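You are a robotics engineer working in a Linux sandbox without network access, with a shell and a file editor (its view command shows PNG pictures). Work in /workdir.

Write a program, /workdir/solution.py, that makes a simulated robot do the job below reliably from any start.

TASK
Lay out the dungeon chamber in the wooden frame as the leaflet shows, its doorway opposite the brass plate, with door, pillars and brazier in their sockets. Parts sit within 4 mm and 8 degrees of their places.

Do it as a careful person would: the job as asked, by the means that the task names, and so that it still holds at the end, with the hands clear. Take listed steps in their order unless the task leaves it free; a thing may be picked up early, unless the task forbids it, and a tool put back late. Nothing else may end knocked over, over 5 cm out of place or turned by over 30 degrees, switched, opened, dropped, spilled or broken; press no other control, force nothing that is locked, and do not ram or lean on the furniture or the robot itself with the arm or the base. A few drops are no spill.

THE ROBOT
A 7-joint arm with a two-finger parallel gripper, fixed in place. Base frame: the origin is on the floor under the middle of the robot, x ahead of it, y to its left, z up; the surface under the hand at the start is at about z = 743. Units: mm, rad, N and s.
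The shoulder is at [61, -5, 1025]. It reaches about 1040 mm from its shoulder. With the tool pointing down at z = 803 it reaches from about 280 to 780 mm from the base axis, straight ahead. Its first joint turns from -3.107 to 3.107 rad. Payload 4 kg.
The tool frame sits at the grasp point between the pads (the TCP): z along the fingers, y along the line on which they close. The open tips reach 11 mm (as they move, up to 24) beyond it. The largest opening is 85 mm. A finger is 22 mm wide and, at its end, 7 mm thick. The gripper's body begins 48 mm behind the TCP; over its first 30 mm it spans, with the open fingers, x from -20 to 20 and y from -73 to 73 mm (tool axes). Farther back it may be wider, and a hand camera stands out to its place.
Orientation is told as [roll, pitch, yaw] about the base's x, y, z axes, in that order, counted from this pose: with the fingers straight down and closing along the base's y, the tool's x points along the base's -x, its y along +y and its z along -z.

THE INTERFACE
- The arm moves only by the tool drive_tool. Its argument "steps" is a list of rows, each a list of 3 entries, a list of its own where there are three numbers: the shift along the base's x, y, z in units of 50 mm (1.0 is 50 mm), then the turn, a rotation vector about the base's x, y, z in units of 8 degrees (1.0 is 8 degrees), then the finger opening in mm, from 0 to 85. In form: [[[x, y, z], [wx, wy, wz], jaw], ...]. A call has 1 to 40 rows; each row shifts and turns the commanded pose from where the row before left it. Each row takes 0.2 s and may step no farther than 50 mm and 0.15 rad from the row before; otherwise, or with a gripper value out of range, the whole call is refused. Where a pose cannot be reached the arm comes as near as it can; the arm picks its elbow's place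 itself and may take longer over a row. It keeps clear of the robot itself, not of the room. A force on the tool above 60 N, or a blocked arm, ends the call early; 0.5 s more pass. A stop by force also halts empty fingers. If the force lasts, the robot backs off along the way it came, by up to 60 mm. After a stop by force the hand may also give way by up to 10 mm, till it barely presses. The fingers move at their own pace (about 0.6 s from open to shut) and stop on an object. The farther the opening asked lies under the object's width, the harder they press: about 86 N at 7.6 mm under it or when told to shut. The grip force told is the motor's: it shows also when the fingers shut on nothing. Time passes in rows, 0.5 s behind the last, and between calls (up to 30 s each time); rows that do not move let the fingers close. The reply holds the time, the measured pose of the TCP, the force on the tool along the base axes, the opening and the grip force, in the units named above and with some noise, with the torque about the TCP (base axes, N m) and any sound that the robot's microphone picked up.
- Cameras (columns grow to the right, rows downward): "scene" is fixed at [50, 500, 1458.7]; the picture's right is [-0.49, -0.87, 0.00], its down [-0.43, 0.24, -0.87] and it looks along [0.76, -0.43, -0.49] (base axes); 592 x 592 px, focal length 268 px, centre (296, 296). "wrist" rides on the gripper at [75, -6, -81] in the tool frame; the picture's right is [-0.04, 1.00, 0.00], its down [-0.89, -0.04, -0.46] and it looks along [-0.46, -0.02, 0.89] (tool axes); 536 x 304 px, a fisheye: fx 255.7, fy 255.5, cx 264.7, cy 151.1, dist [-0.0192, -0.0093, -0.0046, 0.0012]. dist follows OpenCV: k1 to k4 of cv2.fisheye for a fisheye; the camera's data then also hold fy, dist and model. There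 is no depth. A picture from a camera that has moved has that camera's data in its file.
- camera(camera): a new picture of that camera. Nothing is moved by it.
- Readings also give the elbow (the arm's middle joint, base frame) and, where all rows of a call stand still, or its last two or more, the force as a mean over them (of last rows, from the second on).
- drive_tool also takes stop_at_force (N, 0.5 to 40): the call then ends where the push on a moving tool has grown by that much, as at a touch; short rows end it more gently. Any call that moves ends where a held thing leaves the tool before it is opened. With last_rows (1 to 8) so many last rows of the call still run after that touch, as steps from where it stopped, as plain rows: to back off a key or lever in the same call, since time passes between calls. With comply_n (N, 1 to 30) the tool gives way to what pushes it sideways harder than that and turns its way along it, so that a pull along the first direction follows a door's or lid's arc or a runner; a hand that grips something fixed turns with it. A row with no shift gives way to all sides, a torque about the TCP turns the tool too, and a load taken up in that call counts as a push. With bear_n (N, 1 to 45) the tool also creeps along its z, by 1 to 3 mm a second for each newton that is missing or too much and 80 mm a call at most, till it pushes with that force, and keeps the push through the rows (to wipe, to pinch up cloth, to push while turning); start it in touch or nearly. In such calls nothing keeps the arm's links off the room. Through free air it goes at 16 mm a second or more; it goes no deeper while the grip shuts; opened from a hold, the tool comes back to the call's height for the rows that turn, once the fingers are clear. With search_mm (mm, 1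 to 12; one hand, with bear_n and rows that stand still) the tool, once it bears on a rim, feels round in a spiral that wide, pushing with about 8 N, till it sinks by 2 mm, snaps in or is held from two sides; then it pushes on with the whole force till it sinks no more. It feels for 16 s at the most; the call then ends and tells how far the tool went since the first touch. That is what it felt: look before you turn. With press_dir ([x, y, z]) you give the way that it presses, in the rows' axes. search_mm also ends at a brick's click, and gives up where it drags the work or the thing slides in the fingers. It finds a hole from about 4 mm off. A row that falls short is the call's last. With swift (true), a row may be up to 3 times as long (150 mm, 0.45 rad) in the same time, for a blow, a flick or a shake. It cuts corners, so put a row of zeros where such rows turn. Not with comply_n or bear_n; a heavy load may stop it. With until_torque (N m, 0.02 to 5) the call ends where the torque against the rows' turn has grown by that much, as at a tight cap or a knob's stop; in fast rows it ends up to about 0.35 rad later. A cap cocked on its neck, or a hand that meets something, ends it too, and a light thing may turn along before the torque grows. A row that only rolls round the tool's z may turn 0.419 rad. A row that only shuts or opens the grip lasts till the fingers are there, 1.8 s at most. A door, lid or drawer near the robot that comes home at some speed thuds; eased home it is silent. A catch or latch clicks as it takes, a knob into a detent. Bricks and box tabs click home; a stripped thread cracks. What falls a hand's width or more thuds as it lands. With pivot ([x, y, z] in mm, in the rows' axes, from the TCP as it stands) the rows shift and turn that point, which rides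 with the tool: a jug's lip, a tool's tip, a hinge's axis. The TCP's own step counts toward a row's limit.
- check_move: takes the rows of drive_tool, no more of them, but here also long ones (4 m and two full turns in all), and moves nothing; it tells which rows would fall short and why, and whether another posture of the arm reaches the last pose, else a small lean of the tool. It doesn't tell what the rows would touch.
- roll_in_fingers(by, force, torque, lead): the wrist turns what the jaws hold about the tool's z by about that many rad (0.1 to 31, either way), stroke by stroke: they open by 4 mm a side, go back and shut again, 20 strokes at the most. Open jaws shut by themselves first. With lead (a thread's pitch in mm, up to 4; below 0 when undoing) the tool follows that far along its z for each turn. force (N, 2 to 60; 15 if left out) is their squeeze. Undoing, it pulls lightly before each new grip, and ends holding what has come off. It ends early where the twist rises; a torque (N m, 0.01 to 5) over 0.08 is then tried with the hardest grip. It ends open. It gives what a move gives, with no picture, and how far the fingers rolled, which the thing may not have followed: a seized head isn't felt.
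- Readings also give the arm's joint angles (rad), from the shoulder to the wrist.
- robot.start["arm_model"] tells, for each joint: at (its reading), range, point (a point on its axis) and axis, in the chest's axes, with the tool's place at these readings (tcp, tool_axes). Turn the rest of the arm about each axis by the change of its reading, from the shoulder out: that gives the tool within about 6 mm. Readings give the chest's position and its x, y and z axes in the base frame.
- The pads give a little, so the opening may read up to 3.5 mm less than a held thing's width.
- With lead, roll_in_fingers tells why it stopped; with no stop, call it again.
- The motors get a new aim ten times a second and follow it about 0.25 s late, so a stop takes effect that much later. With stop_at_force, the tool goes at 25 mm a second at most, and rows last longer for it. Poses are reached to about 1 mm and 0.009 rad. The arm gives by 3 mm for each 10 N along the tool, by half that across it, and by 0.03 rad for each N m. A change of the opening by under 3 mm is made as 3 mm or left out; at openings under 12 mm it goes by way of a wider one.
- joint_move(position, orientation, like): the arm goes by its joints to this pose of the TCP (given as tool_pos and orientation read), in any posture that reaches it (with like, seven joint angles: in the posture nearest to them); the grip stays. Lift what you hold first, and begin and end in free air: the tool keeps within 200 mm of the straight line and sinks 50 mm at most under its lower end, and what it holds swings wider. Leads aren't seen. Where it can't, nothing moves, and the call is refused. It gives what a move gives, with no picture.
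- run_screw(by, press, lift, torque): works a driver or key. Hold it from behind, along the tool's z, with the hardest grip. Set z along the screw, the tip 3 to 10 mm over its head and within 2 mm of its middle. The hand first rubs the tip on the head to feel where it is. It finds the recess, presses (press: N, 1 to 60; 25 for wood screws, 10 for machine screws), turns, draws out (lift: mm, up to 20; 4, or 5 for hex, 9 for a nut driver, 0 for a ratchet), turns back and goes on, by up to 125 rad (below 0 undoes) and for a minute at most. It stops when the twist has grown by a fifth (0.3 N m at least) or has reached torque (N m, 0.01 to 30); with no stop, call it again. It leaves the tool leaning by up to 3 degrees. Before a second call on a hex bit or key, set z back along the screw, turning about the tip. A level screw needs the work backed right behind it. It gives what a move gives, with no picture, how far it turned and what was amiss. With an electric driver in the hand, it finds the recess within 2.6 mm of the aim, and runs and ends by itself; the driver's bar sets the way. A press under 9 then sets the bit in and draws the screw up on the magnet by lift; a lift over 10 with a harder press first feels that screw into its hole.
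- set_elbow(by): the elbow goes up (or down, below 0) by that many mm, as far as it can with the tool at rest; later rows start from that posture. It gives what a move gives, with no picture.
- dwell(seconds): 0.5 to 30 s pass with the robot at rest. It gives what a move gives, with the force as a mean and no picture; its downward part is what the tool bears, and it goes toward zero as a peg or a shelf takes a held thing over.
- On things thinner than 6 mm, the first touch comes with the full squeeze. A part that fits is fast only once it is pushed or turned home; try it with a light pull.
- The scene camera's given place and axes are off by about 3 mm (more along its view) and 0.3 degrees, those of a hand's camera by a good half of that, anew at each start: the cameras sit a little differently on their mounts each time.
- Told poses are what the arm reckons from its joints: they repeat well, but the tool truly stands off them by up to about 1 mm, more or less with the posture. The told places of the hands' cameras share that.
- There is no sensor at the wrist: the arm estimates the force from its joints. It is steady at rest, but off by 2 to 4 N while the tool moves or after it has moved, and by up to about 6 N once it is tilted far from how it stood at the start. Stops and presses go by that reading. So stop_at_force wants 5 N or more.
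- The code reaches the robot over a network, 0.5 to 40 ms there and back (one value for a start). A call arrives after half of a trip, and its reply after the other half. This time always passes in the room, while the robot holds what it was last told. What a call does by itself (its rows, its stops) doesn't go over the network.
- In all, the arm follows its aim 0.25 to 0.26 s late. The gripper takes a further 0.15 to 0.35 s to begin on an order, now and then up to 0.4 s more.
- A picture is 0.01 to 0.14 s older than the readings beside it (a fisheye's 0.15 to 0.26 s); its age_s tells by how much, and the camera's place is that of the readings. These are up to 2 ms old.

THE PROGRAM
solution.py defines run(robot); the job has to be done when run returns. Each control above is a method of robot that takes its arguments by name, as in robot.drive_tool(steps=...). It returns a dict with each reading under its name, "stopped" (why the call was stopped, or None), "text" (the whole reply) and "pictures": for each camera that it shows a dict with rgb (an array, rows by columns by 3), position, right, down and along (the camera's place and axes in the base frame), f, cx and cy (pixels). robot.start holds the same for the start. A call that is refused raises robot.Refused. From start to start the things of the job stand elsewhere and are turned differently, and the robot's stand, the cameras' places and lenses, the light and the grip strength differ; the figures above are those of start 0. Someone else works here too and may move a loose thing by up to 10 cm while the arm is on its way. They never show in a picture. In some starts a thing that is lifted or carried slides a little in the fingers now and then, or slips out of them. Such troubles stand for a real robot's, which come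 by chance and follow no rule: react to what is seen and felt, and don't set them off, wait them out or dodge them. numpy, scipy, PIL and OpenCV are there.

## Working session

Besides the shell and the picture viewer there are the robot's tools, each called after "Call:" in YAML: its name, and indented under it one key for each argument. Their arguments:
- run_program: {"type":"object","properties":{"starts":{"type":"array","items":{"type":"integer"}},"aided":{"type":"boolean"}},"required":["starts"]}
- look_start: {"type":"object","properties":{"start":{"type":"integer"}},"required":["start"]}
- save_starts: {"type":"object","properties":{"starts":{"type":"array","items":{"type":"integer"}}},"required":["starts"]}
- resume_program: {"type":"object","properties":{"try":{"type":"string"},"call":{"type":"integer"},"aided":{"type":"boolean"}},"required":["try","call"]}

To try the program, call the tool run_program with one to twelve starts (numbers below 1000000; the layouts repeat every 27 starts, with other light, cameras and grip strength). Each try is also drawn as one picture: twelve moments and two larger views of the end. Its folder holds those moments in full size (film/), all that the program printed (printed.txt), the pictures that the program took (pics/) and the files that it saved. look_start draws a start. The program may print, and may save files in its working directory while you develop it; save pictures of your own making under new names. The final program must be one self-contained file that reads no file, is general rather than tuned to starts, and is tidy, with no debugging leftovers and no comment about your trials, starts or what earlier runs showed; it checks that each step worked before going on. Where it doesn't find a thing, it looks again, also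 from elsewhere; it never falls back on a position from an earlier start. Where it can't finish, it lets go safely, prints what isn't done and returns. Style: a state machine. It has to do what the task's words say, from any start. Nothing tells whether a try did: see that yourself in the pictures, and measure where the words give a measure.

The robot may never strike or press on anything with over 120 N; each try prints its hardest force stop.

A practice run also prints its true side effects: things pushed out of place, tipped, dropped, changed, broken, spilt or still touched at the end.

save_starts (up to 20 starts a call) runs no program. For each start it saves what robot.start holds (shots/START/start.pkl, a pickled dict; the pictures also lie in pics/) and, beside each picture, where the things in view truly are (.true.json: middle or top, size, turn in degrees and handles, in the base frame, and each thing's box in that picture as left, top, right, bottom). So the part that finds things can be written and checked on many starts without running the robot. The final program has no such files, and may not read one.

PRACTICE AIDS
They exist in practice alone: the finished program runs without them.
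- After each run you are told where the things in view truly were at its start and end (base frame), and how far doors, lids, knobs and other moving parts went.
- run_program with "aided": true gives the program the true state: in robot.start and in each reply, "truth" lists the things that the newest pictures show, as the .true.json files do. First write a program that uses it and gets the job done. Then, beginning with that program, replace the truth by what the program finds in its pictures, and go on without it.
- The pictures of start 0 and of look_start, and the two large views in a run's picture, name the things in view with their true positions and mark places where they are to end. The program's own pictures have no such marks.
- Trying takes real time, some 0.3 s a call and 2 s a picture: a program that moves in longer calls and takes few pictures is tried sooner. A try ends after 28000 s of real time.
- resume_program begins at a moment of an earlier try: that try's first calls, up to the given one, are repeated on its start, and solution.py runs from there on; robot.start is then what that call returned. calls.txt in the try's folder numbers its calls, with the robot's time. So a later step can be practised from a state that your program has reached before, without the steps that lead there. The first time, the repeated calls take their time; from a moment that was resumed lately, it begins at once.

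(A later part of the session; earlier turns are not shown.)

```bash
cd /workdir && cat src/h_job.py
```

```text
# ---------------------------------------------------------------- the job

SURVEY = [(560, -280, 0.1), (560, 60, 0.1), (560, 400, 0.1),
          (670, 450, 0.42), (690, 200, 0.42), (690, -80, 0.42), (670, -330, 0.42)]
TRAVEL_HEIGHT, HEADROOM, AIM_HEIGHT = 92.0, 18.0, 18.0
TOUCH, PUSH = 6.0, 10.0
SQUEEZE, FINGER_ROOM = 7.0, 19.0
SUNK_IN_FRAME, SUNK_IN_SOCKET = 4.2, 2.3
CATCH = 0.9
MOST_MISSES, MOST_SWING = 7, 0.25
MOST_TRIES = {"survey": 3, "search": 20, "search_table": 6, "search_frame": 6, "approach": 30, "carry": 30, "aim": 60,
              "inspect": 4}


def next_try(misses):
    """How far beside the aim a part is most likely to drop in, given the offsets at which it did not."""
    offsets = lattice((-4, -4), (4, 4), 0.4, 0)
    odds = np.exp(-(norm(offsets) / 1.3) ** 2) + 0.03 * np.exp(-(norm(offsets) / 3) ** 2)
    for miss in misses:
        odds[np.abs(offsets - miss)[:, :2].max(1) < CATCH] *= 0.05
    return offsets[((np.abs(offsets[:, None] - offsets).max(2) < CATCH) @ odds).argmax()]


class Job:
    """A state machine: each state is a method that does one thing, checks it, and returns the next state."""

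    def __init__(self, robot):
        self.robot = robot
        self.arm = Arm(robot)
        self.scene = Scene(self.arm)
        self.tries, self.misses, self.blocked_spots, self.failed_holds = Counter(), [], [], []
        self.views, self.close_views, self.rough_frame = [], [], None
        self.to_clear = []  # parts that must go to a free spot before the steps go on, the last of them first
        self.name = self.grasp = self.seat = self.stopover = self.last_seen = self.previous = None

    def run(self):
        state = self.straighten
        while state:
            self.tries[self.name, state] += 1
            if self.tries[self.name, state] > MOST_TRIES.get(state.__name__, np.inf):
                state = self.give_up
            try:
                state, self.previous = state(), state
            except self.robot.Refused as refusal:
                print("A move was refused:", refusal)
                state = None if state == self.give_up else self.give_up

    # Helpers of the states.

    @property
    def part(self):
        return self.scene.things[self.name]

    @property
    def frame(self):
        return self.scene.things["frame"]

    def raised(self, pose):
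        """The pose, lifted so that the hand and its load pass over everything on the table."""
        level = self.scene.table + TRAVEL_HEIGHT * self.scene.scale
        if self.last_seen:
            level = max(level, highest(self.last_seen) + HEADROOM)
        return pose.shifted(UP * max(0, level - lowest(hand(pose, self.arm.jaw) + self.scene.load(pose))))

    def rise(self):
        goal = self.raised(self.arm.pose)
        return norm(goal.p - self.arm.pose.p) < 3 or self.arm.move(goal, pace=20)

    def travel(self, goal):
        if not self.rise():
            return False
        way = self.arm.line(self.arm.eased(self.raised(goal)))
        return self.arm.follow([self.raised(self.arm.eased(pose)) for pose in way])

    def look_from(self, poses):
        views = []
        for pose in poses:
            self.travel(pose)
            if self.scene.held and not self.holds():
                break
            views.append(self.scene.look())
        return views

    def look_round(self, point, distance, twist=0.0):
        twists = np.copysign(1, self.arm.joints[6]) * (twist + np.array([2.1, 0, -2.1]))
        headings = self.arm.bearing(Pose(CAMERA_OUTWARD, point)) + twists
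        return self.look_from([self.scene.viewpoint(point, heading, distance) for heading in headings])

    def look_everywhere(self, shift):
        self.arm.set_jaw(85)
        poses = []
        for x, y, lean in SURVEY:
            R = hand_axes(np.arctan2(y, x), lean)
            poses.append(Pose(R, [x, y + shift, self.scene.table + 330] - R @ self.scene.camera.p))
        return self.look_from(poses)

    def sees_frame(self, views, reach):
        """Tracks the frame. A faint match will do only where repeated searches have found no better one."""
        searches = self.tries[self.name, self.search_frame] + self.tries[self.name, self.inspect]
        return self.scene.track_frame(views, reach, SEEN if searches < 2 else GLIMPSED)

    def holds(self):
        return self.arm.width > self.arm.jaw + 2

    def destination(self):
        return self.stopover or self.scene.seats(self.name)[self.seat]

    def above(self, height, aside=(0, 0, 0)):
        """The hand's pose that holds the part so high over its destination, and so far aside in the frame's axes."""
        return (self.destination() @ self.scene.held.pose.inverse()).shifted(height * UP + self.frame.pose.R @ aside)

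    def way_in(self):
        return np.zeros(3) if self.stopover else np.array(STEPS[self.name].way_in)

    def offset(self):
        """Where the held part stands from its destination, in the frame's axes."""
        return (self.arm.pose(self.scene.held.pose.p) - self.destination().p) @ self.frame.pose.R

    def height(self):
        return self.offset()[2]

    def sunk_level(self):
        """The height under which the part is in. It is higher where the rim was felt higher, as after a slide."""
        level = SUNK_IN_FRAME if STEPS[self.name].host == "frame" else SUNK_IN_SOCKET
        return max([level] + [miss[2] - 1.5 * level for miss in self.misses])

    def planner(self, part):
        """A planner that knows some free spots in easy reach, where the part can be put down for a moment."""
        others = self.scene.others(self.name)
        spots = lattice((440, -280), (700, 400), 20, self.scene.table)
        room = np.min([thing.distance(spots + 5 * UP) for thing in others], 0) - part.radius
        merit = np.minimum(room, 55) - 0.03 * norm(spots - part.pose.p) - 0.2 * (norm(spots[:, :2]) - 640).clip(0)
        chosen = []
        for spot in spots[np.argsort(-merit)]:
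            if len(chosen) < 4 and all(norm(spot - other) > 100 for other in chosen + self.blocked_spots):
                chosen.append(spot)
        seats = [] if self.name in self.to_clear else self.scene.seats(self.name)
        return Planner(self.arm, self.scene.table, others, seats, chosen, self.failed_holds)

    def parking(self):
        """A pose on the table for the held part: level, or as nearly so as the hand can lean."""
        part, planned = self.scene.held.at(self.destination()), self.grasp.hold
        swing = turn_vector((planned @ self.scene.held.pose).R)
        for hold in (planned.turned(-share * swing, planned.p) for share in (1, 0.7, 0.4, 0)):
            if level := self.planner(part).parking(part, self.grasp._replace(hold=hold)):
                return lowered(part.at(level @ hold @ self.scene.held.pose), lowest([part.at(level)])).pose
        return self.stopover

    # States that get to know the table.

    def straighten(self):
        """Brings the arm into the posture that all plans count on, in free air near the base."""
        for x, height in ((480, 260), (420, 330), (360, 420)):
            if self.arm.is_twisted():
                self.travel(Pose(hand_axes(0, 0.1), [x, 0, self.scene.table + height]))
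                self.arm.untwist()
        return self.plan if self.name else self.survey

    def survey(self):
        self.views = self.look_everywhere(30 * (self.tries[None, self.survey] - 1))
        return self.find_frame

    def find_frame(self):
        rough = spot_frame(self.views, self.scene.table + FRAME_BOARD, (0.95, 1.03))
        if rough is None:
            return self.survey
        self.close_views = self.look_round(rough.pose.p, 240)
        score, self.rough_frame, _ = measure_frame(rough, self.close_views + views_of(rough.middle, self.views, 3), 18)
        return self.feel_mat if score >= SEEN else self.survey

    def feel_mat(self):
        frame = self.rough_frame
        touching = Pose(hand_axes(wrap(2 * frame.pose.yaw + np.pi) / 2), frame.pose.p + tip_reach(0) * UP)
        self.travel(touching)
        self.close_views.append(self.scene.look())
        self.arm.set_jaw(0)
        self.arm.move(touching.shifted(-35 * UP), pace=3, stop_at_force=TOUCH)
        if not self.arm.stopped:
            return self.survey
        frame.pose.p[2] = self.arm.pose.p[2] - tip_reach(0)
        self.arm.move(self.arm.pose.shifted(10 * UP))
        self.close_views.append(self.scene.look())
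        score, frame, mount = measure_frame(frame, self.close_views + views_of(frame.middle, self.views, 3), 0)
        frame = with_plate_in_front(frame, self.close_views, []) if score >= SEEN else None
        if frame is None:
            return self.survey
        self.scene.adopt_frame(frame, mount, self.close_views, self.views)
        return self.find_parts

    def find_parts(self):
        views = self.look_from([Pose(hand_axes(0, 0.75), [700, 0, self.scene.table + 330])])
        views.append(View(self.robot.start["pictures"]["scene"]))
        if leaflet := find_leaflet(views, self.frame, self.scene.table):
            self.scene.things["leaflet"] = leaflet
        views = self.views + self.close_views[:3]
        for name in sorted(STEPS, key=lambda name: STEPS[name].kind == "pillar"):
            self.scene.find(name, views, TABLE_AREA, GLIMPSED)
        self.scene.tell_tiles_apart(views)
        return self.next_step

    # States that look for what is not where it was.

    def search(self):
        self.rise()
        self.arm.jaw = 85.0
        point = np.r_[self.last_seen.middle[:2], self.scene.table]
        self.views = self.look_round(point, 230, 0.3 * (self.tries[self.name, self.search] % 3 - 1))
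        enough = GLIMPSED if self.previous == self.search_table else SEEN
        found = self.scene.find(self.name, self.views, square(point, 150), enough, fallen=True)
        self.scene.track_neighbours(self.name, self.views, point)
        return self.plan if found else self.search_table

    def search_table(self):
        views = self.views + self.look_everywhere(30 * (self.tries[self.name, self.search_table] - 2))
        if not self.scene.find(self.name, views, TABLE_AREA, GLIMPSED, fallen=True):
            return self.search_table
        self.last_seen = self.part
        return self.search

    def search_frame(self):
        views = self.look_round(self.frame.pose.p, 300 + 20 * self.tries[self.name, self.search_frame])
        if self.scene.held and not self.holds():
            return self.lost
        if not self.sees_frame(views, 135):
            return self.search_frame
        return self.carry if self.scene.held else self.search

    def lost(self):
        part, = self.scene.load(self.arm.pose)
        self.last_seen, self.scene.held = lowered(part, self.scene.table), None
        self.rise()
        return self.search

    # States that fetch a part.

    def next_step(self):
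        self.name = next((name for name in self.to_clear[::-1] + list(STEPS) if name not in self.scene.seated), None)
        self.views, self.failed_holds = [], []
        if self.name is None:
            return self.inspect
        return self.plan if self.name in self.scene.things else self.search_table

    def plan(self):
        if self.name not in self.to_clear and self.scene.accept(self.name):
            return self.next_step
        if self.arm.is_twisted() and self.previous != self.straighten:
            return self.straighten
        planner = self.planner(self.part)
        self.stopover, self.last_seen, self.misses, self.blocked_spots = None, self.part, [], []
        if choice := planner.direct(self.part):
            self.grasp, self.seat = choice
        elif choice := planner.stopover(self.part):
            self.grasp, self.stopover = choice
        else:
            return self.make_room
        return self.approach

    def make_room(self):
        """No grasp fits. If a second look has not helped, a neighbour that bears nothing is cleared away first."""
        staying = [STEPS[name].host for name in self.scene.seated] + self.to_clear + [self.name]
        near = [name for name in STEPS if name in self.scene.things and name not in staying
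                and clearance([self.part], [self.scene.things[name]]) < FINGER_ROOM]
        if not near or self.tries[self.name, self.make_room] == 1:
            self.failed_holds, self.to_clear = [], []
            return self.search
        self.to_clear += [name for name in (self.name, near[-1]) if name not in self.to_clear]
        self.scene.seated = [name for name in self.scene.seated if name not in self.to_clear]
        return self.next_step

    def approach(self):
        planned = self.part
        goal = planned.pose @ self.grasp.hold
        self.rise()
        self.arm.jaw = self.grasp.opening
        if not self.travel(goal.shifted(-40 * goal.R[:, 2])):
            return self.blocked
        if not self.scene.find(self.name, [self.scene.look()], square(planned.middle, 125), GLIMPSED):
            return self.search
        return self.take if apart(planned, self.part.pose) < 5 else self.plan

    def take(self):
        planned = self.part
        goal = planned.pose @ self.grasp.hold
        if not self.arm.follow([goal.shifted(-40 * goal.R[:, 2]), goal], stop_at_force=TOUCH):
            return self.blocked
        if not (self.scene.track(self.name, [self.scene.look()], SLIDES) and apart(planned, self.part.pose) < 4):
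            self.arm.back_off()
            return self.search
        off = (self.arm.pose.inverse() @ self.part.pose)(self.grasp.hold.p)
        self.arm.set_jaw(self.grasp.width - SQUEEZE)
        if not self.holds() or self.arm.width > self.grasp.width + 3:
            self.failed_holds.append(goal)
            return self.let_go
        self.scene.held = self.scene.things.pop(self.name).at(self.grasp.hold.inverse().shifted(off * [1, 0, 1]))
        self.to_clear = [name for name in self.to_clear if name != self.name]
        return self.carry

    def blocked(self):
        """The hand did not get to the part: it looks again, and will come another way."""
        self.failed_holds.append(self.part.pose @ self.grasp.hold)
        self.arm.back_off()
        return self.search

    def carry(self):
        arrived = self.travel(self.above(0))
        if not self.holds():
            return self.lost
        if not arrived:
            return self.put_aside if self.previous == self.carry else self.carry
        return self.aim

    # States that put it in place.

    def aim(self):
        views = [self.scene.look()]
        if (self.scene.held.pose @ self.grasp.hold).tilt > MOST_SWING:
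            return self.put_aside
        if not self.stopover:
            expected = self.destination()
            if not self.sees_frame(views, 15):
                return self.search_frame
            if STEPS[self.name].host != "frame":
                self.scene.track(STEPS[self.name].host, views, SITS)
            if norm(self.destination().p - expected.p) > 5:
                return self.carry
        if self.height() < AIM_HEIGHT + 8:
            return self.lower
        way_down = [self.above(height, self.way_in()) for height in (self.height(), AIM_HEIGHT)]
        self.arm.follow(way_down, stop_at_force=TOUCH)
        if not self.holds():
            return self.lost
        return self.put_aside if self.arm.stopped else self.aim

    def lower(self):
        aside = self.way_in() + next_try([miss for miss in self.misses if miss[2] > self.sunk_level()])
        if self.arm.move(self.above(max(self.height() - 7, 8), aside), stop_at_force=TOUCH):
            self.arm.move(self.above(-20, aside), pace=2, stop_at_force=TOUCH)
        if not self.holds():
            return self.lost
        if not self.arm.stopped or self.height() > 12:
            return self.put_aside
        return self.let_go if self.stopover else self.press

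    def press(self):
        touch = self.offset() - self.way_in()
        self.arm.bear(PUSH)
        sunk = self.height() < self.sunk_level()
        self.arm.move(self.arm.pose.shifted((0 if sunk else 14) * UP), pace=6)
        if not self.holds():
            return self.lost
        if sunk:
            return self.close_up if self.way_in().any() else self.let_go
        self.misses.append(touch)
        return self.lower if len(self.misses) < MOST_MISSES else self.put_aside

    def close_up(self):
        self.arm.follow([self.arm.pose.shifted(2 * UP), self.above(2)], pace=2, stop_at_force=TOUCH)
        self.arm.move(self.arm.pose.shifted(-12 * UP), pace=2, stop_at_force=PUSH)
        return self.let_go if self.holds() else self.lost

    def put_aside(self):
        """The part does not go down as expected: it is set on the table, to be seen and taken anew."""
        if self.blocked_spots and self.arm.stopped:  # it touches down early on every spot, so it hangs low
            return self.let_go
        self.rise()
        if not self.holds():
            return self.lost
        if self.stopover:
            self.blocked_spots.append(self.stopover.p)
        self.stopover, self.misses = self.parking(), []
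        self.grasp = self.grasp._replace(hold=self.scene.held.pose.inverse())
        return self.carry

    def let_go(self):
        if self.scene.held:
            there = self.destination().shifted(self.frame.pose.R @ (self.offset() * [1, 1, 0]))
            self.scene.things[self.name], self.scene.held = self.scene.held.at(there), None
        self.last_seen = self.part
        self.arm.set_jaw(self.grasp.opening)
        self.arm.back_off()
        return self.check

    def check(self):
        views = [self.scene.look()]
        if not (self.stopover or self.sees_frame(views, 15)):
            return self.search_frame
        if not self.scene.track(self.name, views, SLIDES if self.stopover else ROCKS):
            return self.search
        return self.next_step if self.stopover or self.scene.accept(self.name) else self.search

    # Last states.

    def inspect(self):
        self.rise()
        self.arm.jaw = 85.0
        views = self.look_round(self.frame.pose.p, 250)
        if not self.sees_frame(views, 135):
            return self.inspect
        for name in STEPS:
            self.scene.seated.remove(name)
            if not (self.scene.track(name, views, ROCKS) and self.scene.accept(name)):
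                self.name = name
                self.last_seen = self.part
                return self.search
        return self.finish

    def finish(self):
        self.travel(self.arm.pose.shifted(80 * UP))
        print("The chamber is laid out.")

    def give_up(self):
        missing = [name for name in STEPS if name not in self.scene.seated]
        print("Not done:", ", ".join(missing) or "the last check of the chamber")
        if self.scene.held and self.holds():
            self.stopover = self.parking()
            self.travel(self.above(0))
            self.arm.move(self.above(-20), stop_at_force=TOUCH)
            self.let_go()
        self.travel(self.arm.pose.shifted(80 * UP))


def run(robot):
    Job(robot).run()
```

Call:
run_program:
  starts: [216,217,218,219,220,221,222,223,224,225,226,227]
  aided: true

```text
start 216: the program ran to its end; ended at 523 s after 287 calls; force stops 0; side effects: none; picture: runs/036_start216/film.png
truly, at the start (base frame, mm): terrain frame middle [615.0, 48.0, 752.0], turned -89.0 degrees; red banner tile middle [476.0, 278.0, 764.0], turned -157.0 degrees; blue banner tile middle [551.0, -228.0, 764.0], turned -98.0 degrees; doorway tile middle [701.0, -165.0, 764.0], turned -77.0 degrees; dais tile middle [606.0, 390.0, 755.0], turned -28.0 degrees; well tile middle [588.0, -133.0, 764.0], turned -33.0 degrees; stair tile middle [747.0, 290.0, 764.0], turned -8.0 degrees; arched door middle [671.0, -271.0, 770.0], turned 22.0 degrees; stone pillar middle [699.0, -327.0, 769.0], turned -82.0 degrees; stone pillar middle [686.0, 346.0, 769.0], turned -110.0 degrees; brazier middle [665.0, 289.0, 764.0], turned -83.0 degrees
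truly, at the end (base frame, mm): terrain frame middle [615.0, 48.0, 752.0], turned -89.0 degrees; red banner tile middle [638.0, 118.0, 775.0], turned -89.0 degrees; blue banner tile middle [639.0, -22.0, 775.0], turned -89.0 degrees; doorway tile middle [662.0, 48.0, 775.0], turned -89.0 degrees; dais tile middle [616.0, 48.0, 766.0], turned 91.0 degrees; well tile middle [567.0, 94.0, 775.0], turned -89.0 degrees; stair tile middle [569.0, 1.0, 775.0], turned -89.0 degrees; arched door middle [675.0, 49.0, 785.0], turned -89.0 degrees; stone pillar middle [627.0, 106.0, 784.0], turned 1.0 degrees; stone pillar middle [628.0, -11.0, 784.0], turned 91.0 degrees; brazier middle [616.0, 48.0, 795.0], turned -89.0 degrees; leaflet middle [928.0, 151.0, 872.0], turned -95.0 degrees
The chamber is laid out.
{'approach': 14, 'lost': 2, 'search': 2, 'miss': 1} cpu 91

start 217: the program ran to its end; ended at 428 s after 231 calls; force stops 0; side effects: none; picture: runs/036_start217/film.png
truly, at the start (base frame, mm): terrain frame middle [611.0, 159.0, 745.0], turned -80.0 degrees; red banner tile middle [741.0, 382.0, 759.0], turned -47.0 degrees; blue banner tile middle [446.0, 290.0, 759.0], turned 1.0 degrees; doorway tile middle [536.0, -43.0, 759.0], turned -7.0 degrees; dais tile middle [501.0, 487.0, 749.0], turned -19.0 degrees; well tile middle [525.0, -125.0, 759.0], turned -178.0 degrees; stair tile middle [684.0, -34.0, 759.0], turned -95.0 degrees; arched door middle [620.0, 437.0, 766.0], turned -95.0 degrees; stone pillar middle [656.0, -175.0, 765.0], turned -79.0 degrees; stone pillar middle [613.0, -132.0, 765.0], turned -95.0 degrees; brazier middle [704.0, 536.0, 759.0], turned -87.0 degrees
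truly, at the end (base frame, mm): terrain frame middle [611.0, 159.0, 745.0], turned -80.0 degrees; red banner tile middle [624.0, 242.0, 772.0], turned -80.0 degrees; blue banner tile middle [651.0, 85.0, 772.0], turned -80.0 degrees; doorway tile middle [663.0, 168.0, 772.0], turned -80.0 degrees; dais tile middle [612.0, 160.0, 762.0], turned 100.0 degrees; well tile middle [550.0, 203.0, 772.0], turned -81.0 degrees; stair tile middle [567.0, 99.0, 772.0], turned -81.0 degrees; arched door middle [678.0, 171.0, 783.0], turned -80.0 degrees; stone pillar middle [636.0, 95.0, 782.0], turned 10.0 degrees; stone pillar middle [614.0, 227.0, 782.0], turned 10.0 degrees; brazier middle [612.0, 160.0, 794.0], turned -80.0 degrees; leaflet middle [942.0, 129.0, 865.0], turned -90.0 degrees
The chamber is laid out.
{'approach': 10, 'miss': 1} cpu 75

start 218: the program ran to its end; ended at 516 s after 256 calls; force stops 0; side effects: none; picture: runs/036_start218/film.png
truly, at the start (base frame, mm): terrain frame middle [636.0, -21.0, 747.0], turned -114.0 degrees; red banner tile middle [771.0, 139.0, 759.0], turned -81.0 degrees; blue banner tile middle [426.0, -259.0, 759.0], turned -139.0 degrees; doorway tile middle [530.0, 69.0, 759.0], turned 63.0 degrees; dais tile middle [658.0, 300.0, 750.0], turned 0.0 degrees; well tile middle [681.0, -271.0, 759.0], turned 59.0 degrees; stair tile middle [583.0, -266.0, 759.0], turned -35.0 degrees; arched door middle [764.0, 250.0, 765.0], turned -108.0 degrees; stone pillar middle [564.0, -341.0, 764.0], turned -84.0 degrees; stone pillar middle [606.0, 160.0, 764.0], turned -96.0 degrees; brazier middle [522.0, -326.0, 759.0], turned -124.0 degrees
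truly, at the end (base frame, mm): terrain frame middle [636.0, -21.0, 747.0], turned -114.0 degrees; red banner tile middle [687.0, 34.0, 770.0], turned -114.0 degrees; blue banner tile middle [629.0, -95.0, 770.0], turned -114.0 degrees; doorway tile middle [679.0, -41.0, 770.0], turned -114.0 degrees; dais tile middle [637.0, -21.0, 761.0], turned 66.0 degrees; well tile middle [613.0, 42.0, 770.0], turned -114.0 degrees; stair tile middle [576.0, -44.0, 770.0], turned -114.0 degrees; arched door middle [692.0, -46.0, 780.0], turned -114.0 degrees; stone pillar middle [672.0, 28.0, 779.0], turned -24.0 degrees; stone pillar middle [624.0, -79.0, 779.0], turned -24.0 degrees; brazier middle [638.0, -21.0, 790.0], turned -114.0 degrees; leaflet middle [928.0, -86.0, 864.0], turned -91.0 degrees
The chamber is laid out.
{'approach': 12, 'search': 3, 'lost': 1} cpu 130

start 219: the program ran to its end; ended at 430 s after 228 calls; force stops 0; side effects: none; picture: runs/036_start219/film.png
truly, at the start (base frame, mm): terrain frame middle [625.0, 39.0, 751.0], turned -105.0 degrees; red banner tile middle [507.0, 208.0, 764.0], turned -174.0 degrees; blue banner tile middle [586.0, -222.0, 764.0], turned -84.0 degrees; doorway tile middle [715.0, -273.0, 764.0], turned -84.0 degrees; dais tile middle [614.0, 295.0, 754.0], turned 2.0 degrees; well tile middle [557.0, -323.0, 764.0], turned 19.0 degrees; stair tile middle [794.0, 201.0, 764.0], turned 17.0 degrees; arched door middle [824.0, 277.0, 770.0], turned -127.0 degrees; stone pillar middle [660.0, -334.0, 769.0], turned -90.0 degrees; stone pillar middle [629.0, -391.0, 769.0], turned -91.0 degrees; brazier middle [673.0, 192.0, 764.0], turned -119.0 degrees
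truly, at the end (base frame, mm): terrain frame middle [625.0, 39.0, 751.0], turned -105.0 degrees; red banner tile middle [669.0, 104.0, 776.0], turned -106.0 degrees; blue banner tile middle [629.0, -40.0, 776.0], turned -105.0 degrees; doorway tile middle [673.0, 26.0, 776.0], turned -105.0 degrees; dais tile middle [626.0, 39.0, 766.0], turned 74.0 degrees; well tile middle [591.0, 101.0, 776.0], turned -105.0 degrees; stair tile middle [565.0, 6.0, 776.0], turned -105.0 degrees; arched door middle [687.0, 22.0, 786.0], turned -105.0 degrees; stone pillar middle [654.0, 95.0, 785.0], turned -16.0 degrees; stone pillar middle [620.0, -25.0, 785.0], turned -15.0 degrees; brazier middle [627.0, 40.0, 796.0], turned -106.0 degrees; leaflet middle [935.0, -121.0, 879.0], turned -90.0 degrees
The chamber is laid out.
{'approach': 10} cpu 99

start 220: the program ran to its end; ended at 431 s after 235 calls; force stops 0; side effects: none; picture: runs/036_start220/film.png
truly, at the start (base frame, mm): terrain frame middle [638.0, -52.0, 750.0], turned -85.0 degrees; red banner tile middle [809.0, 176.0, 763.0], turned -112.0 degrees; blue banner tile middle [680.0, -262.0, 763.0], turned -1.0 degrees; doorway tile middle [420.0, -259.0, 763.0], turned 172.0 degrees; dais tile middle [626.0, 292.0, 754.0], turned 1.0 degrees; well tile middle [572.0, -252.0, 763.0], turned 28.0 degrees; stair tile middle [459.0, 203.0, 763.0], turned -93.0 degrees; arched door middle [573.0, -330.0, 770.0], turned -173.0 degrees; stone pillar middle [715.0, 290.0, 769.0], turned -99.0 degrees; stone pillar middle [660.0, -351.0, 769.0], turned -132.0 degrees; brazier middle [661.0, 134.0, 763.0], turned -138.0 degrees
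truly, at the end (base frame, mm): terrain frame middle [638.0, -52.0, 750.0], turned -85.0 degrees; red banner tile middle [657.0, 26.0, 775.0], turned -85.0 degrees; blue banner tile middle [670.0, -124.0, 775.0], turned -85.0 degrees; doorway tile middle [688.0, -47.0, 775.0], turned -85.0 degrees; dais tile middle [639.0, -51.0, 766.0], turned -85.0 degrees; well tile middle [583.0, -5.0, 775.0], turned -85.0 degrees; stair tile middle [592.0, -106.0, 775.0], turned -85.0 degrees; arched door middle [703.0, -46.0, 786.0], turned 95.0 degrees; stone pillar middle [657.0, -113.0, 785.0], turned -175.0 degrees; stone pillar middle [646.0, 13.0, 785.0], turned -175.0 degrees; brazier middle [639.0, -50.0, 796.0], turned -175.0 degrees; leaflet middle [898.0, -139.0, 866.0], turned -83.0 degrees
The chamber is laid out.
{'approach': 10, 'miss': 2} cpu 88

start 221: the program ran to its end; ended at 509 s after 272 calls; force stops 0; side effects: none; picture: runs/036_start221/film.png
truly, at the start (base frame, mm): terrain frame middle [640.0, 82.0, 742.0], turned -75.0 degrees; red banner tile middle [790.0, 251.0, 756.0], turned -84.0 degrees; blue banner tile middle [469.0, -192.0, 756.0], turned -91.0 degrees; doorway tile middle [701.0, -147.0, 756.0], turned -120.0 degrees; dais tile middle [546.0, 498.0, 746.0], turned -32.0 degrees; well tile middle [472.0, 251.0, 756.0], turned 110.0 degrees; stair tile middle [568.0, -104.0, 756.0], turned 149.0 degrees; arched door middle [698.0, 429.0, 763.0], turned -100.0 degrees; stone pillar middle [740.0, -243.0, 762.0], turned -68.0 degrees; stone pillar middle [650.0, 324.0, 762.0], turned -74.0 degrees; brazier middle [667.0, -251.0, 756.0], turned -114.0 degrees; leaflet middle [936.0, -29.0, 873.0],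 turned -82.0 degrees
truly, at the end (base frame, mm): terrain frame middle [640.0, 82.0, 742.0], turned -75.0 degrees; red banner tile middle [645.0, 165.0, 768.0], turned -75.0 degrees; blue banner tile middle [687.0, 13.0, 768.0], turned -75.0 degrees; doorway tile middle [692.0, 95.0, 768.0], turned -75.0 degrees; dais tile middle [641.0, 83.0, 759.0], turned -75.0 degrees; well tile middle [577.0, 120.0, 768.0], turned -75.0 degrees; stair tile middle [604.0, 19.0, 768.0], turned -75.0 degrees; arched door middle [706.0, 99.0, 779.0], turned 105.0 degrees; stone pillar middle [671.0, 22.0, 778.0], turned -165.0 degrees; stone pillar middle [637.0, 150.0, 778.0], turned -165.0 degrees; brazier middle [642.0, 83.0, 790.0], turned -75.0 degrees; leaflet middle [936.0, -29.0, 873.0], turned -82.0 degrees
The chamber is laid out.
{'search_table': 1, 'search': 1, 'approach': 11, 'put_aside': 1, 'miss': 1} cpu 100

start 222: the program ran to its end; ended at 462 s after 258 calls; force stops 0; side effects: none; picture: runs/036_start222/film.png
truly, at the start (base frame, mm): terrain frame middle [630.0, 102.0, 751.0], turned -66.0 degrees; red banner tile middle [751.0, -162.0, 765.0], turned 7.0 degrees; blue banner tile middle [746.0, 314.0, 765.0], turned 106.0 degrees; doorway tile middle [440.0, -144.0, 765.0], turned -7.0 degrees; dais tile middle [618.0, 433.0, 755.0], turned 6.0 degrees; well tile middle [611.0, -108.0, 765.0], turned 11.0 degrees; stair tile middle [547.0, 310.0, 765.0], turned -78.0 degrees; arched door middle [770.0, 419.0, 772.0], turned -63.0 degrees; stone pillar middle [572.0, -307.0, 771.0], turned -83.0 degrees; stone pillar middle [628.0, 321.0, 771.0], turned -84.0 degrees; brazier middle [676.0, -256.0, 765.0], turned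 -119.0 degrees
truly, at the end (base frame, mm): terrain frame middle [630.0, 102.0, 751.0], turned -66.0 degrees; red banner tile middle [623.0, 186.0, 777.0], turned -66.0 degrees; blue banner tile middle [686.0, 40.0, 777.0], turned -66.0 degrees; doorway tile middle [679.0, 124.0, 777.0], turned -66.0 degrees; dais tile middle [630.0, 102.0, 767.0], turned -67.0 degrees; well tile middle [560.0, 130.0, 777.0], turned -67.0 degrees; stair tile middle [603.0, 32.0, 777.0], turned -66.0 degrees; arched door middle [693.0, 130.0, 789.0], turned 114.0 degrees; stone pillar middle [668.0, 47.0, 787.0], turned -157.0 degrees; stone pillar middle [616.0, 169.0, 787.0], turned -156.0 degrees; brazier middle [630.0, 102.0, 800.0], turned -67.0 degrees; leaflet middle [952.0, 28.0, 865.0], turned -97.0 degrees
The chamber is laid out.
{'approach': 11, 'miss': 3} cpu 77

start 223: the program ran to its end; ended at 513 s after 257 calls; force stops 0; side effects: none; picture: runs/036_start223/film.png
truly, at the start (base frame, mm): terrain frame middle [676.0, 133.0, 753.0], turned -84.0 degrees; red banner tile middle [521.0, -197.0, 767.0], turned 104.0 degrees; blue banner tile middle [746.0, 337.0, 767.0], turned 130.0 degrees; doorway tile middle [765.0, -119.0, 767.0], turned -85.0 degrees; dais tile middle [521.0, 450.0, 756.0], turned -38.0 degrees; well tile middle [553.0, -67.0, 767.0], turned 12.0 degrees; stair tile middle [454.0, 296.0, 767.0], turned -76.0 degrees; arched door middle [651.0, -264.0, 773.0], turned 108.0 degrees; stone pillar middle [557.0, 352.0, 772.0], turned -112.0 degrees; stone pillar middle [738.0, 454.0, 772.0], turned -53.0 degrees; brazier middle [679.0, -79.0, 767.0], turned -69.0 degrees
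truly, at the end (base frame, mm): terrain frame middle [676.0, 133.0, 753.0], turned -84.0 degrees; red banner tile middle [695.0, 215.0, 779.0], turned -84.0 degrees; blue banner tile middle [711.0, 57.0, 779.0], turned -84.0 degrees; doorway tile middle [730.0, 139.0, 779.0], turned -84.0 degrees; dais tile middle [677.0, 134.0, 769.0], turned 96.0 degrees; well tile middle [619.0, 181.0, 779.0], turned -84.0 degrees; stair tile middle [629.0, 76.0, 779.0], turned -85.0 degrees; arched door middle [745.0, 140.0, 790.0], turned -84.0 degrees; stone pillar middle [683.0, 201.0, 789.0], turned -84.0 degrees; stone pillar middle [697.0, 69.0, 789.0], turned 6.0 degrees; brazier middle [678.0, 134.0, 801.0], turned -84.0 degrees; leaflet middle [984.0, 114.0, 869.0], turned -79.0 degrees
The chamber is laid out.
{'approach': 12, 'lost': 1, 'search': 1} cpu 112

start 224: the program ran to its end; ended at 439 s after 236 calls; force stops 0; side effects: none; picture: runs/036_start224/film.png
truly, at the start (base frame, mm): terrain frame middle [625.0, 89.0, 750.0], turned -79.0 degrees; red banner tile middle [743.0, 336.0, 763.0], turned -40.0 degrees; blue banner tile middle [531.0, -238.0, 763.0], turned -43.0 degrees; doorway tile middle [730.0, -146.0, 763.0], turned -94.0 degrees; dais tile middle [463.0, 401.0, 753.0], turned -13.0 degrees; well tile middle [440.0, 230.0, 763.0], turned -64.0 degrees; stair tile middle [433.0, -1.0, 763.0], turned -30.0 degrees; arched door middle [627.0, -102.0, 770.0], turned -74.0 degrees; stone pillar middle [573.0, 491.0, 769.0], turned -44.0 degrees; stone pillar middle [654.0, -173.0, 769.0], turned -118.0 degrees; brazier middle [586.0, 333.0, 763.0], turned -95.0 degrees
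truly, at the end (base frame, mm): terrain frame middle [688.0, 83.0, 750.0], turned -80.0 degrees; red banner tile middle [701.0, 165.0, 776.0], turned -80.0 degrees; blue banner tile middle [729.0, 9.0, 776.0], turned -80.0 degrees; doorway tile middle [741.0, 91.0, 776.0], turned -80.0 degrees; dais tile middle [690.0, 82.0, 766.0], turned -80.0 degrees; well tile middle [627.0, 126.0, 776.0], turned -80.0 degrees; stair tile middle [647.0, 23.0, 776.0], turned -80.0 degrees; arched door middle [755.0, 93.0, 787.0], turned -80.0 degrees; stone pillar middle [714.0, 20.0, 786.0], turned -170.0 degrees; stone pillar middle [691.0, 150.0, 786.0], turned 10.0 degrees; brazier middle [690.0, 82.0, 798.0], turned -79.0 degrees; leaflet middle [935.0, 27.0, 871.0], turned -94.0 degrees
The chamber is laid out.
{'approach': 10, 'search_frame': 1} cpu 89

start 225: the program ran to its end; ended at 412 s after 230 calls; force stops 0; side effects: none; picture: runs/036_start225/film.png
truly, at the start (base frame, mm): terrain frame middle [631.0, 13.0, 752.0], turned -47.0 degrees; red banner tile middle [582.0, 252.0, 765.0], turned 164.0 degrees; blue banner tile middle [462.0, -117.0, 765.0], turned 103.0 degrees; doorway tile middle [786.0, 265.0, 765.0], turned 32.0 degrees; dais tile middle [492.0, 339.0, 756.0], turned 26.0 degrees; well tile middle [713.0, -184.0, 765.0], turned -67.0 degrees; stair tile middle [529.0, -277.0, 765.0], turned 165.0 degrees; arched door middle [675.0, 203.0, 771.0], turned -163.0 degrees; stone pillar middle [639.0, 375.0, 770.0], turned -61.0 degrees; stone pillar middle [682.0, -362.0, 770.0], turned -108.0 degrees; brazier middle [582.0, -190.0, 765.0], turned -79.0 degrees
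truly, at the end (base frame, mm): terrain frame middle [631.0, 13.0, 752.0], turned -47.0 degrees; red banner tile middle [600.0, 81.0, 776.0], turned -46.0 degrees; blue banner tile middle [697.0, -22.0, 776.0], turned -47.0 degrees; doorway tile middle [665.0, 47.0, 776.0], turned -47.0 degrees; dais tile middle [632.0, 14.0, 767.0], turned -47.0 degrees; well tile middle [564.0, 15.0, 776.0], turned -47.0 degrees; stair tile middle [630.0, -53.0, 776.0], turned -47.0 degrees; arched door middle [675.0, 56.0, 786.0], turned 133.0 degrees; stone pillar middle [681.0, -21.0, 785.0], turned -136.0 degrees; stone pillar middle [600.0, 65.0, 785.0], turned -136.0 degrees; brazier middle [632.0, 14.0, 796.0], turned -46.0 degrees; leaflet middle [978.0, 40.0, 870.0], turned -92.0 degrees
The chamber is laid out.
{'straighten': 2, 'approach': 11} cpu 77

start 226: the program ran to its end; ended at 506 s after 272 calls; force stops 0; side effects: none; picture: runs/036_start226/film.png
truly, at the start (base frame, mm): terrain frame middle [618.0, 85.0, 752.0], turned -88.0 degrees; red banner tile middle [735.0, 255.0, 766.0], turned -94.0 degrees; blue banner tile middle [578.0, 301.0, 766.0], turned 137.0 degrees; doorway tile middle [524.0, -203.0, 766.0], turned 16.0 degrees; dais tile middle [487.0, 431.0, 755.0], turned 10.0 degrees; well tile middle [579.0, -118.0, 766.0], turned -2.0 degrees; stair tile middle [713.0, -164.0, 766.0], turned -86.0 degrees; arched door middle [769.0, 368.0, 772.0], turned -58.0 degrees; stone pillar middle [641.0, -171.0, 771.0], turned -94.0 degrees; stone pillar middle [693.0, 316.0, 771.0], turned -47.0 degrees; brazier middle [669.0, -362.0, 766.0], turned -104.0 degrees
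truly, at the end (base frame, mm): terrain frame middle [618.0, 85.0, 752.0], turned -88.0 degrees; red banner tile middle [642.0, 166.0, 778.0], turned -88.0 degrees; blue banner tile middle [648.0, 6.0, 778.0], turned -88.0 degrees; doorway tile middle [672.0, 86.0, 778.0], turned -88.0 degrees; dais tile middle [619.0, 86.0, 768.0], turned 92.0 degrees; well tile middle [564.0, 137.0, 778.0], turned -88.0 degrees; stair tile middle [567.0, 30.0, 778.0], turned -88.0 degrees; arched door middle [687.0, 86.0, 789.0], turned -88.0 degrees; stone pillar middle [630.0, 152.0, 788.0], turned 2.0 degrees; stone pillar middle [634.0, 18.0, 788.0], turned -178.0 degrees; brazier middle [619.0, 86.0, 801.0], turned -87.0 degrees; leaflet middle [952.0, 62.0, 882.0], turned -84.0 degrees
The chamber is laid out.
{'approach': 13, 'lost': 2, 'search': 2, 'miss': 1} cpu 94

start 227: the program ran to its end; ended at 516 s after 266 calls; force stops 0; side effects: none; picture: runs/036_start227/film.png
truly, at the start (base frame, mm): terrain frame middle [632.0, 52.0, 750.0], turned -127.0 degrees; red banner tile middle [755.0, 220.0, 763.0], turned -100.0 degrees; blue banner tile middle [738.0, -227.0, 763.0], turned -172.0 degrees; doorway tile middle [549.0, -161.0, 763.0], turned -179.0 degrees; dais tile middle [598.0, 359.0, 753.0], turned -14.0 degrees; well tile middle [562.0, 244.0, 763.0], turned -117.0 degrees; stair tile middle [529.0, -239.0, 763.0], turned -170.0 degrees; arched door middle [603.0, -279.0, 769.0], turned -132.0 degrees; stone pillar middle [703.0, 338.0, 768.0], turned -107.0 degrees; stone pillar middle [598.0, -399.0, 768.0], turned -140.0 degrees; brazier middle [626.0, 227.0, 763.0], turned -110.0 degrees
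truly, at the end (base frame, mm): terrain frame middle [632.0, 52.0, 750.0], turned -127.0 degrees; red banner tile middle [698.0, 97.0, 775.0], turned -127.0 degrees; blue banner tile middle [608.0, -23.0, 775.0], turned -127.0 degrees; doorway tile middle [673.0, 22.0, 775.0], turned -127.0 degrees; dais tile middle [633.0, 51.0, 765.0], turned -127.0 degrees; well tile middle [623.0, 122.0, 775.0], turned -127.0 degrees; stair tile middle [563.0, 42.0, 775.0], turned -127.0 degrees; arched door middle [684.0, 14.0, 785.0], turned -126.0 degrees; stone pillar middle [606.0, -6.0, 784.0], turned -37.0 degrees; stone pillar middle [681.0, 94.0, 784.0], turned -37.0 degrees; brazier middle [633.0, 51.0, 796.0], turned -127.0 degrees; leaflet middle [975.0, 97.0, 866.0], turned -100.0 degrees
The chamber is laid out.
{'approach': 11, 'lost': 1, 'search': 2, 'search_table': 1, 'miss': 1} cpu 150
```

```bash
cd /workdir && python3 endchk.py 036; cat endchk.py
```

```text
red      12 mean [-0.4  0.7  0.9 11.8  0.   0. ] min [-1.2  0.2  0.6 11.1 -1.   0. ] max [ 0.3  1.2  1.5 12.5  1.   0. ]
blue     12 mean [ 0.3  0.4  0.9 11.8  0.   0. ] min [-0.9 -0.6  0.4 11.1  0.   0. ] max [ 1.4  1.4  1.9 12.5  0.   0. ]
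doorway  12 mean [ 0.1  0.8  1.1 11.8  0.   0. ] min [-1.7 -0.1  0.2 11.1  0.   0. ] max [ 1.3  1.5  2.1 12.5  0.   0. ]
dais     12 mean [-0.3  1.1  1.3 11.8 -0.2  0. ] min [-1.   0.   0.  11.1 -1.   0. ] max [ 1.3  1.8  2.2 12.5  0.   0. ]
well     12 mean [-0.9  0.3  1.2 11.8 -0.2  0. ] min [-1.5 -0.8  0.6 11.1 -1.   0. ] max [-0.2  1.2  1.6 12.5  0.   0. ]
stair    12 mean [-0.6  0.4  1.1 11.8 -0.2  0. ] min [-2.2 -0.9  0.1 11.1 -1.   0. ] max [ 0.8  1.6  2.2 12.5  0.   0. ]
door     12 mean [ 0.1  1.   1.3 15.9  0.1  0. ] min [-1.4  0.4  0.4 15.   0.   0. ] max [ 1.8  1.7  2.1 16.3  1.   0. ]
pillar   24 mean [-0.1  1.   1.4 15.9  0.   0. ] min [-1.2 -0.9  1.  15.  -1.   0. ] max [ 1.3  1.7  2.1 16.3  1.   0. ]
brazier  12 mean [-0.5  1.4  1.7 32.9  0.1  0. ] min [-1.9  0.   0.  32.  -1.   0. ] max [ 1.3  2.2  2.2 33.5  1.   0. ]
from dev import *
np.set_printoptions(precision=1,suppress=True,linewidth=200)
NOM={'red':[(-75,25)],'blue':[(75,25)],'doorway':[(0,50)],'dais':[(0,0)],'well':[(-50,-50)],'stair':[(50,-50)],'door':[(0,64)],'pillar':[(-62.5,12.5),(62.5,12.5)],'brazier':[(0,0)]}
A={k:[] for k in NOM}
for r in runs(*map(int,sys.argv[1:])):
    if 'laid out' not in open(f'runs/{r}/printed.txt').read(): continue
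    st,C=pickle.load(open(f'runs/{r}/rec.pkl','rb')); T=[c for c in C if c[0]=='camera'][-1][2]['truth']
    F=[t for t in T if kind_of(t)=='frame'][0]; s=F['size'][0]/232.8; R=turn_z(np.radians(F['yaw']))
    for t in T:
        k=kind_of(t)
        if k in NOM:
            p=(np.array(t['centre'])-F['centre'])@R; d=min((p[:2]-s*np.array(n) for n in NOM[k]),key=norm); n=SYMMETRY[k]
            A[k].append([*d,norm(d),(t['foot_top_z'][0]-F['foot_top_z'][0])/s,np.degrees(wrap(np.radians(t['yaw']-F['yaw'])*n)/n),t['tilt']])
for k,a in A.items(): a=np.array(a); print(k.ljust(8),len(a),'mean',a.mean(0),'min',a.min(0),'max',a.max(0))
```

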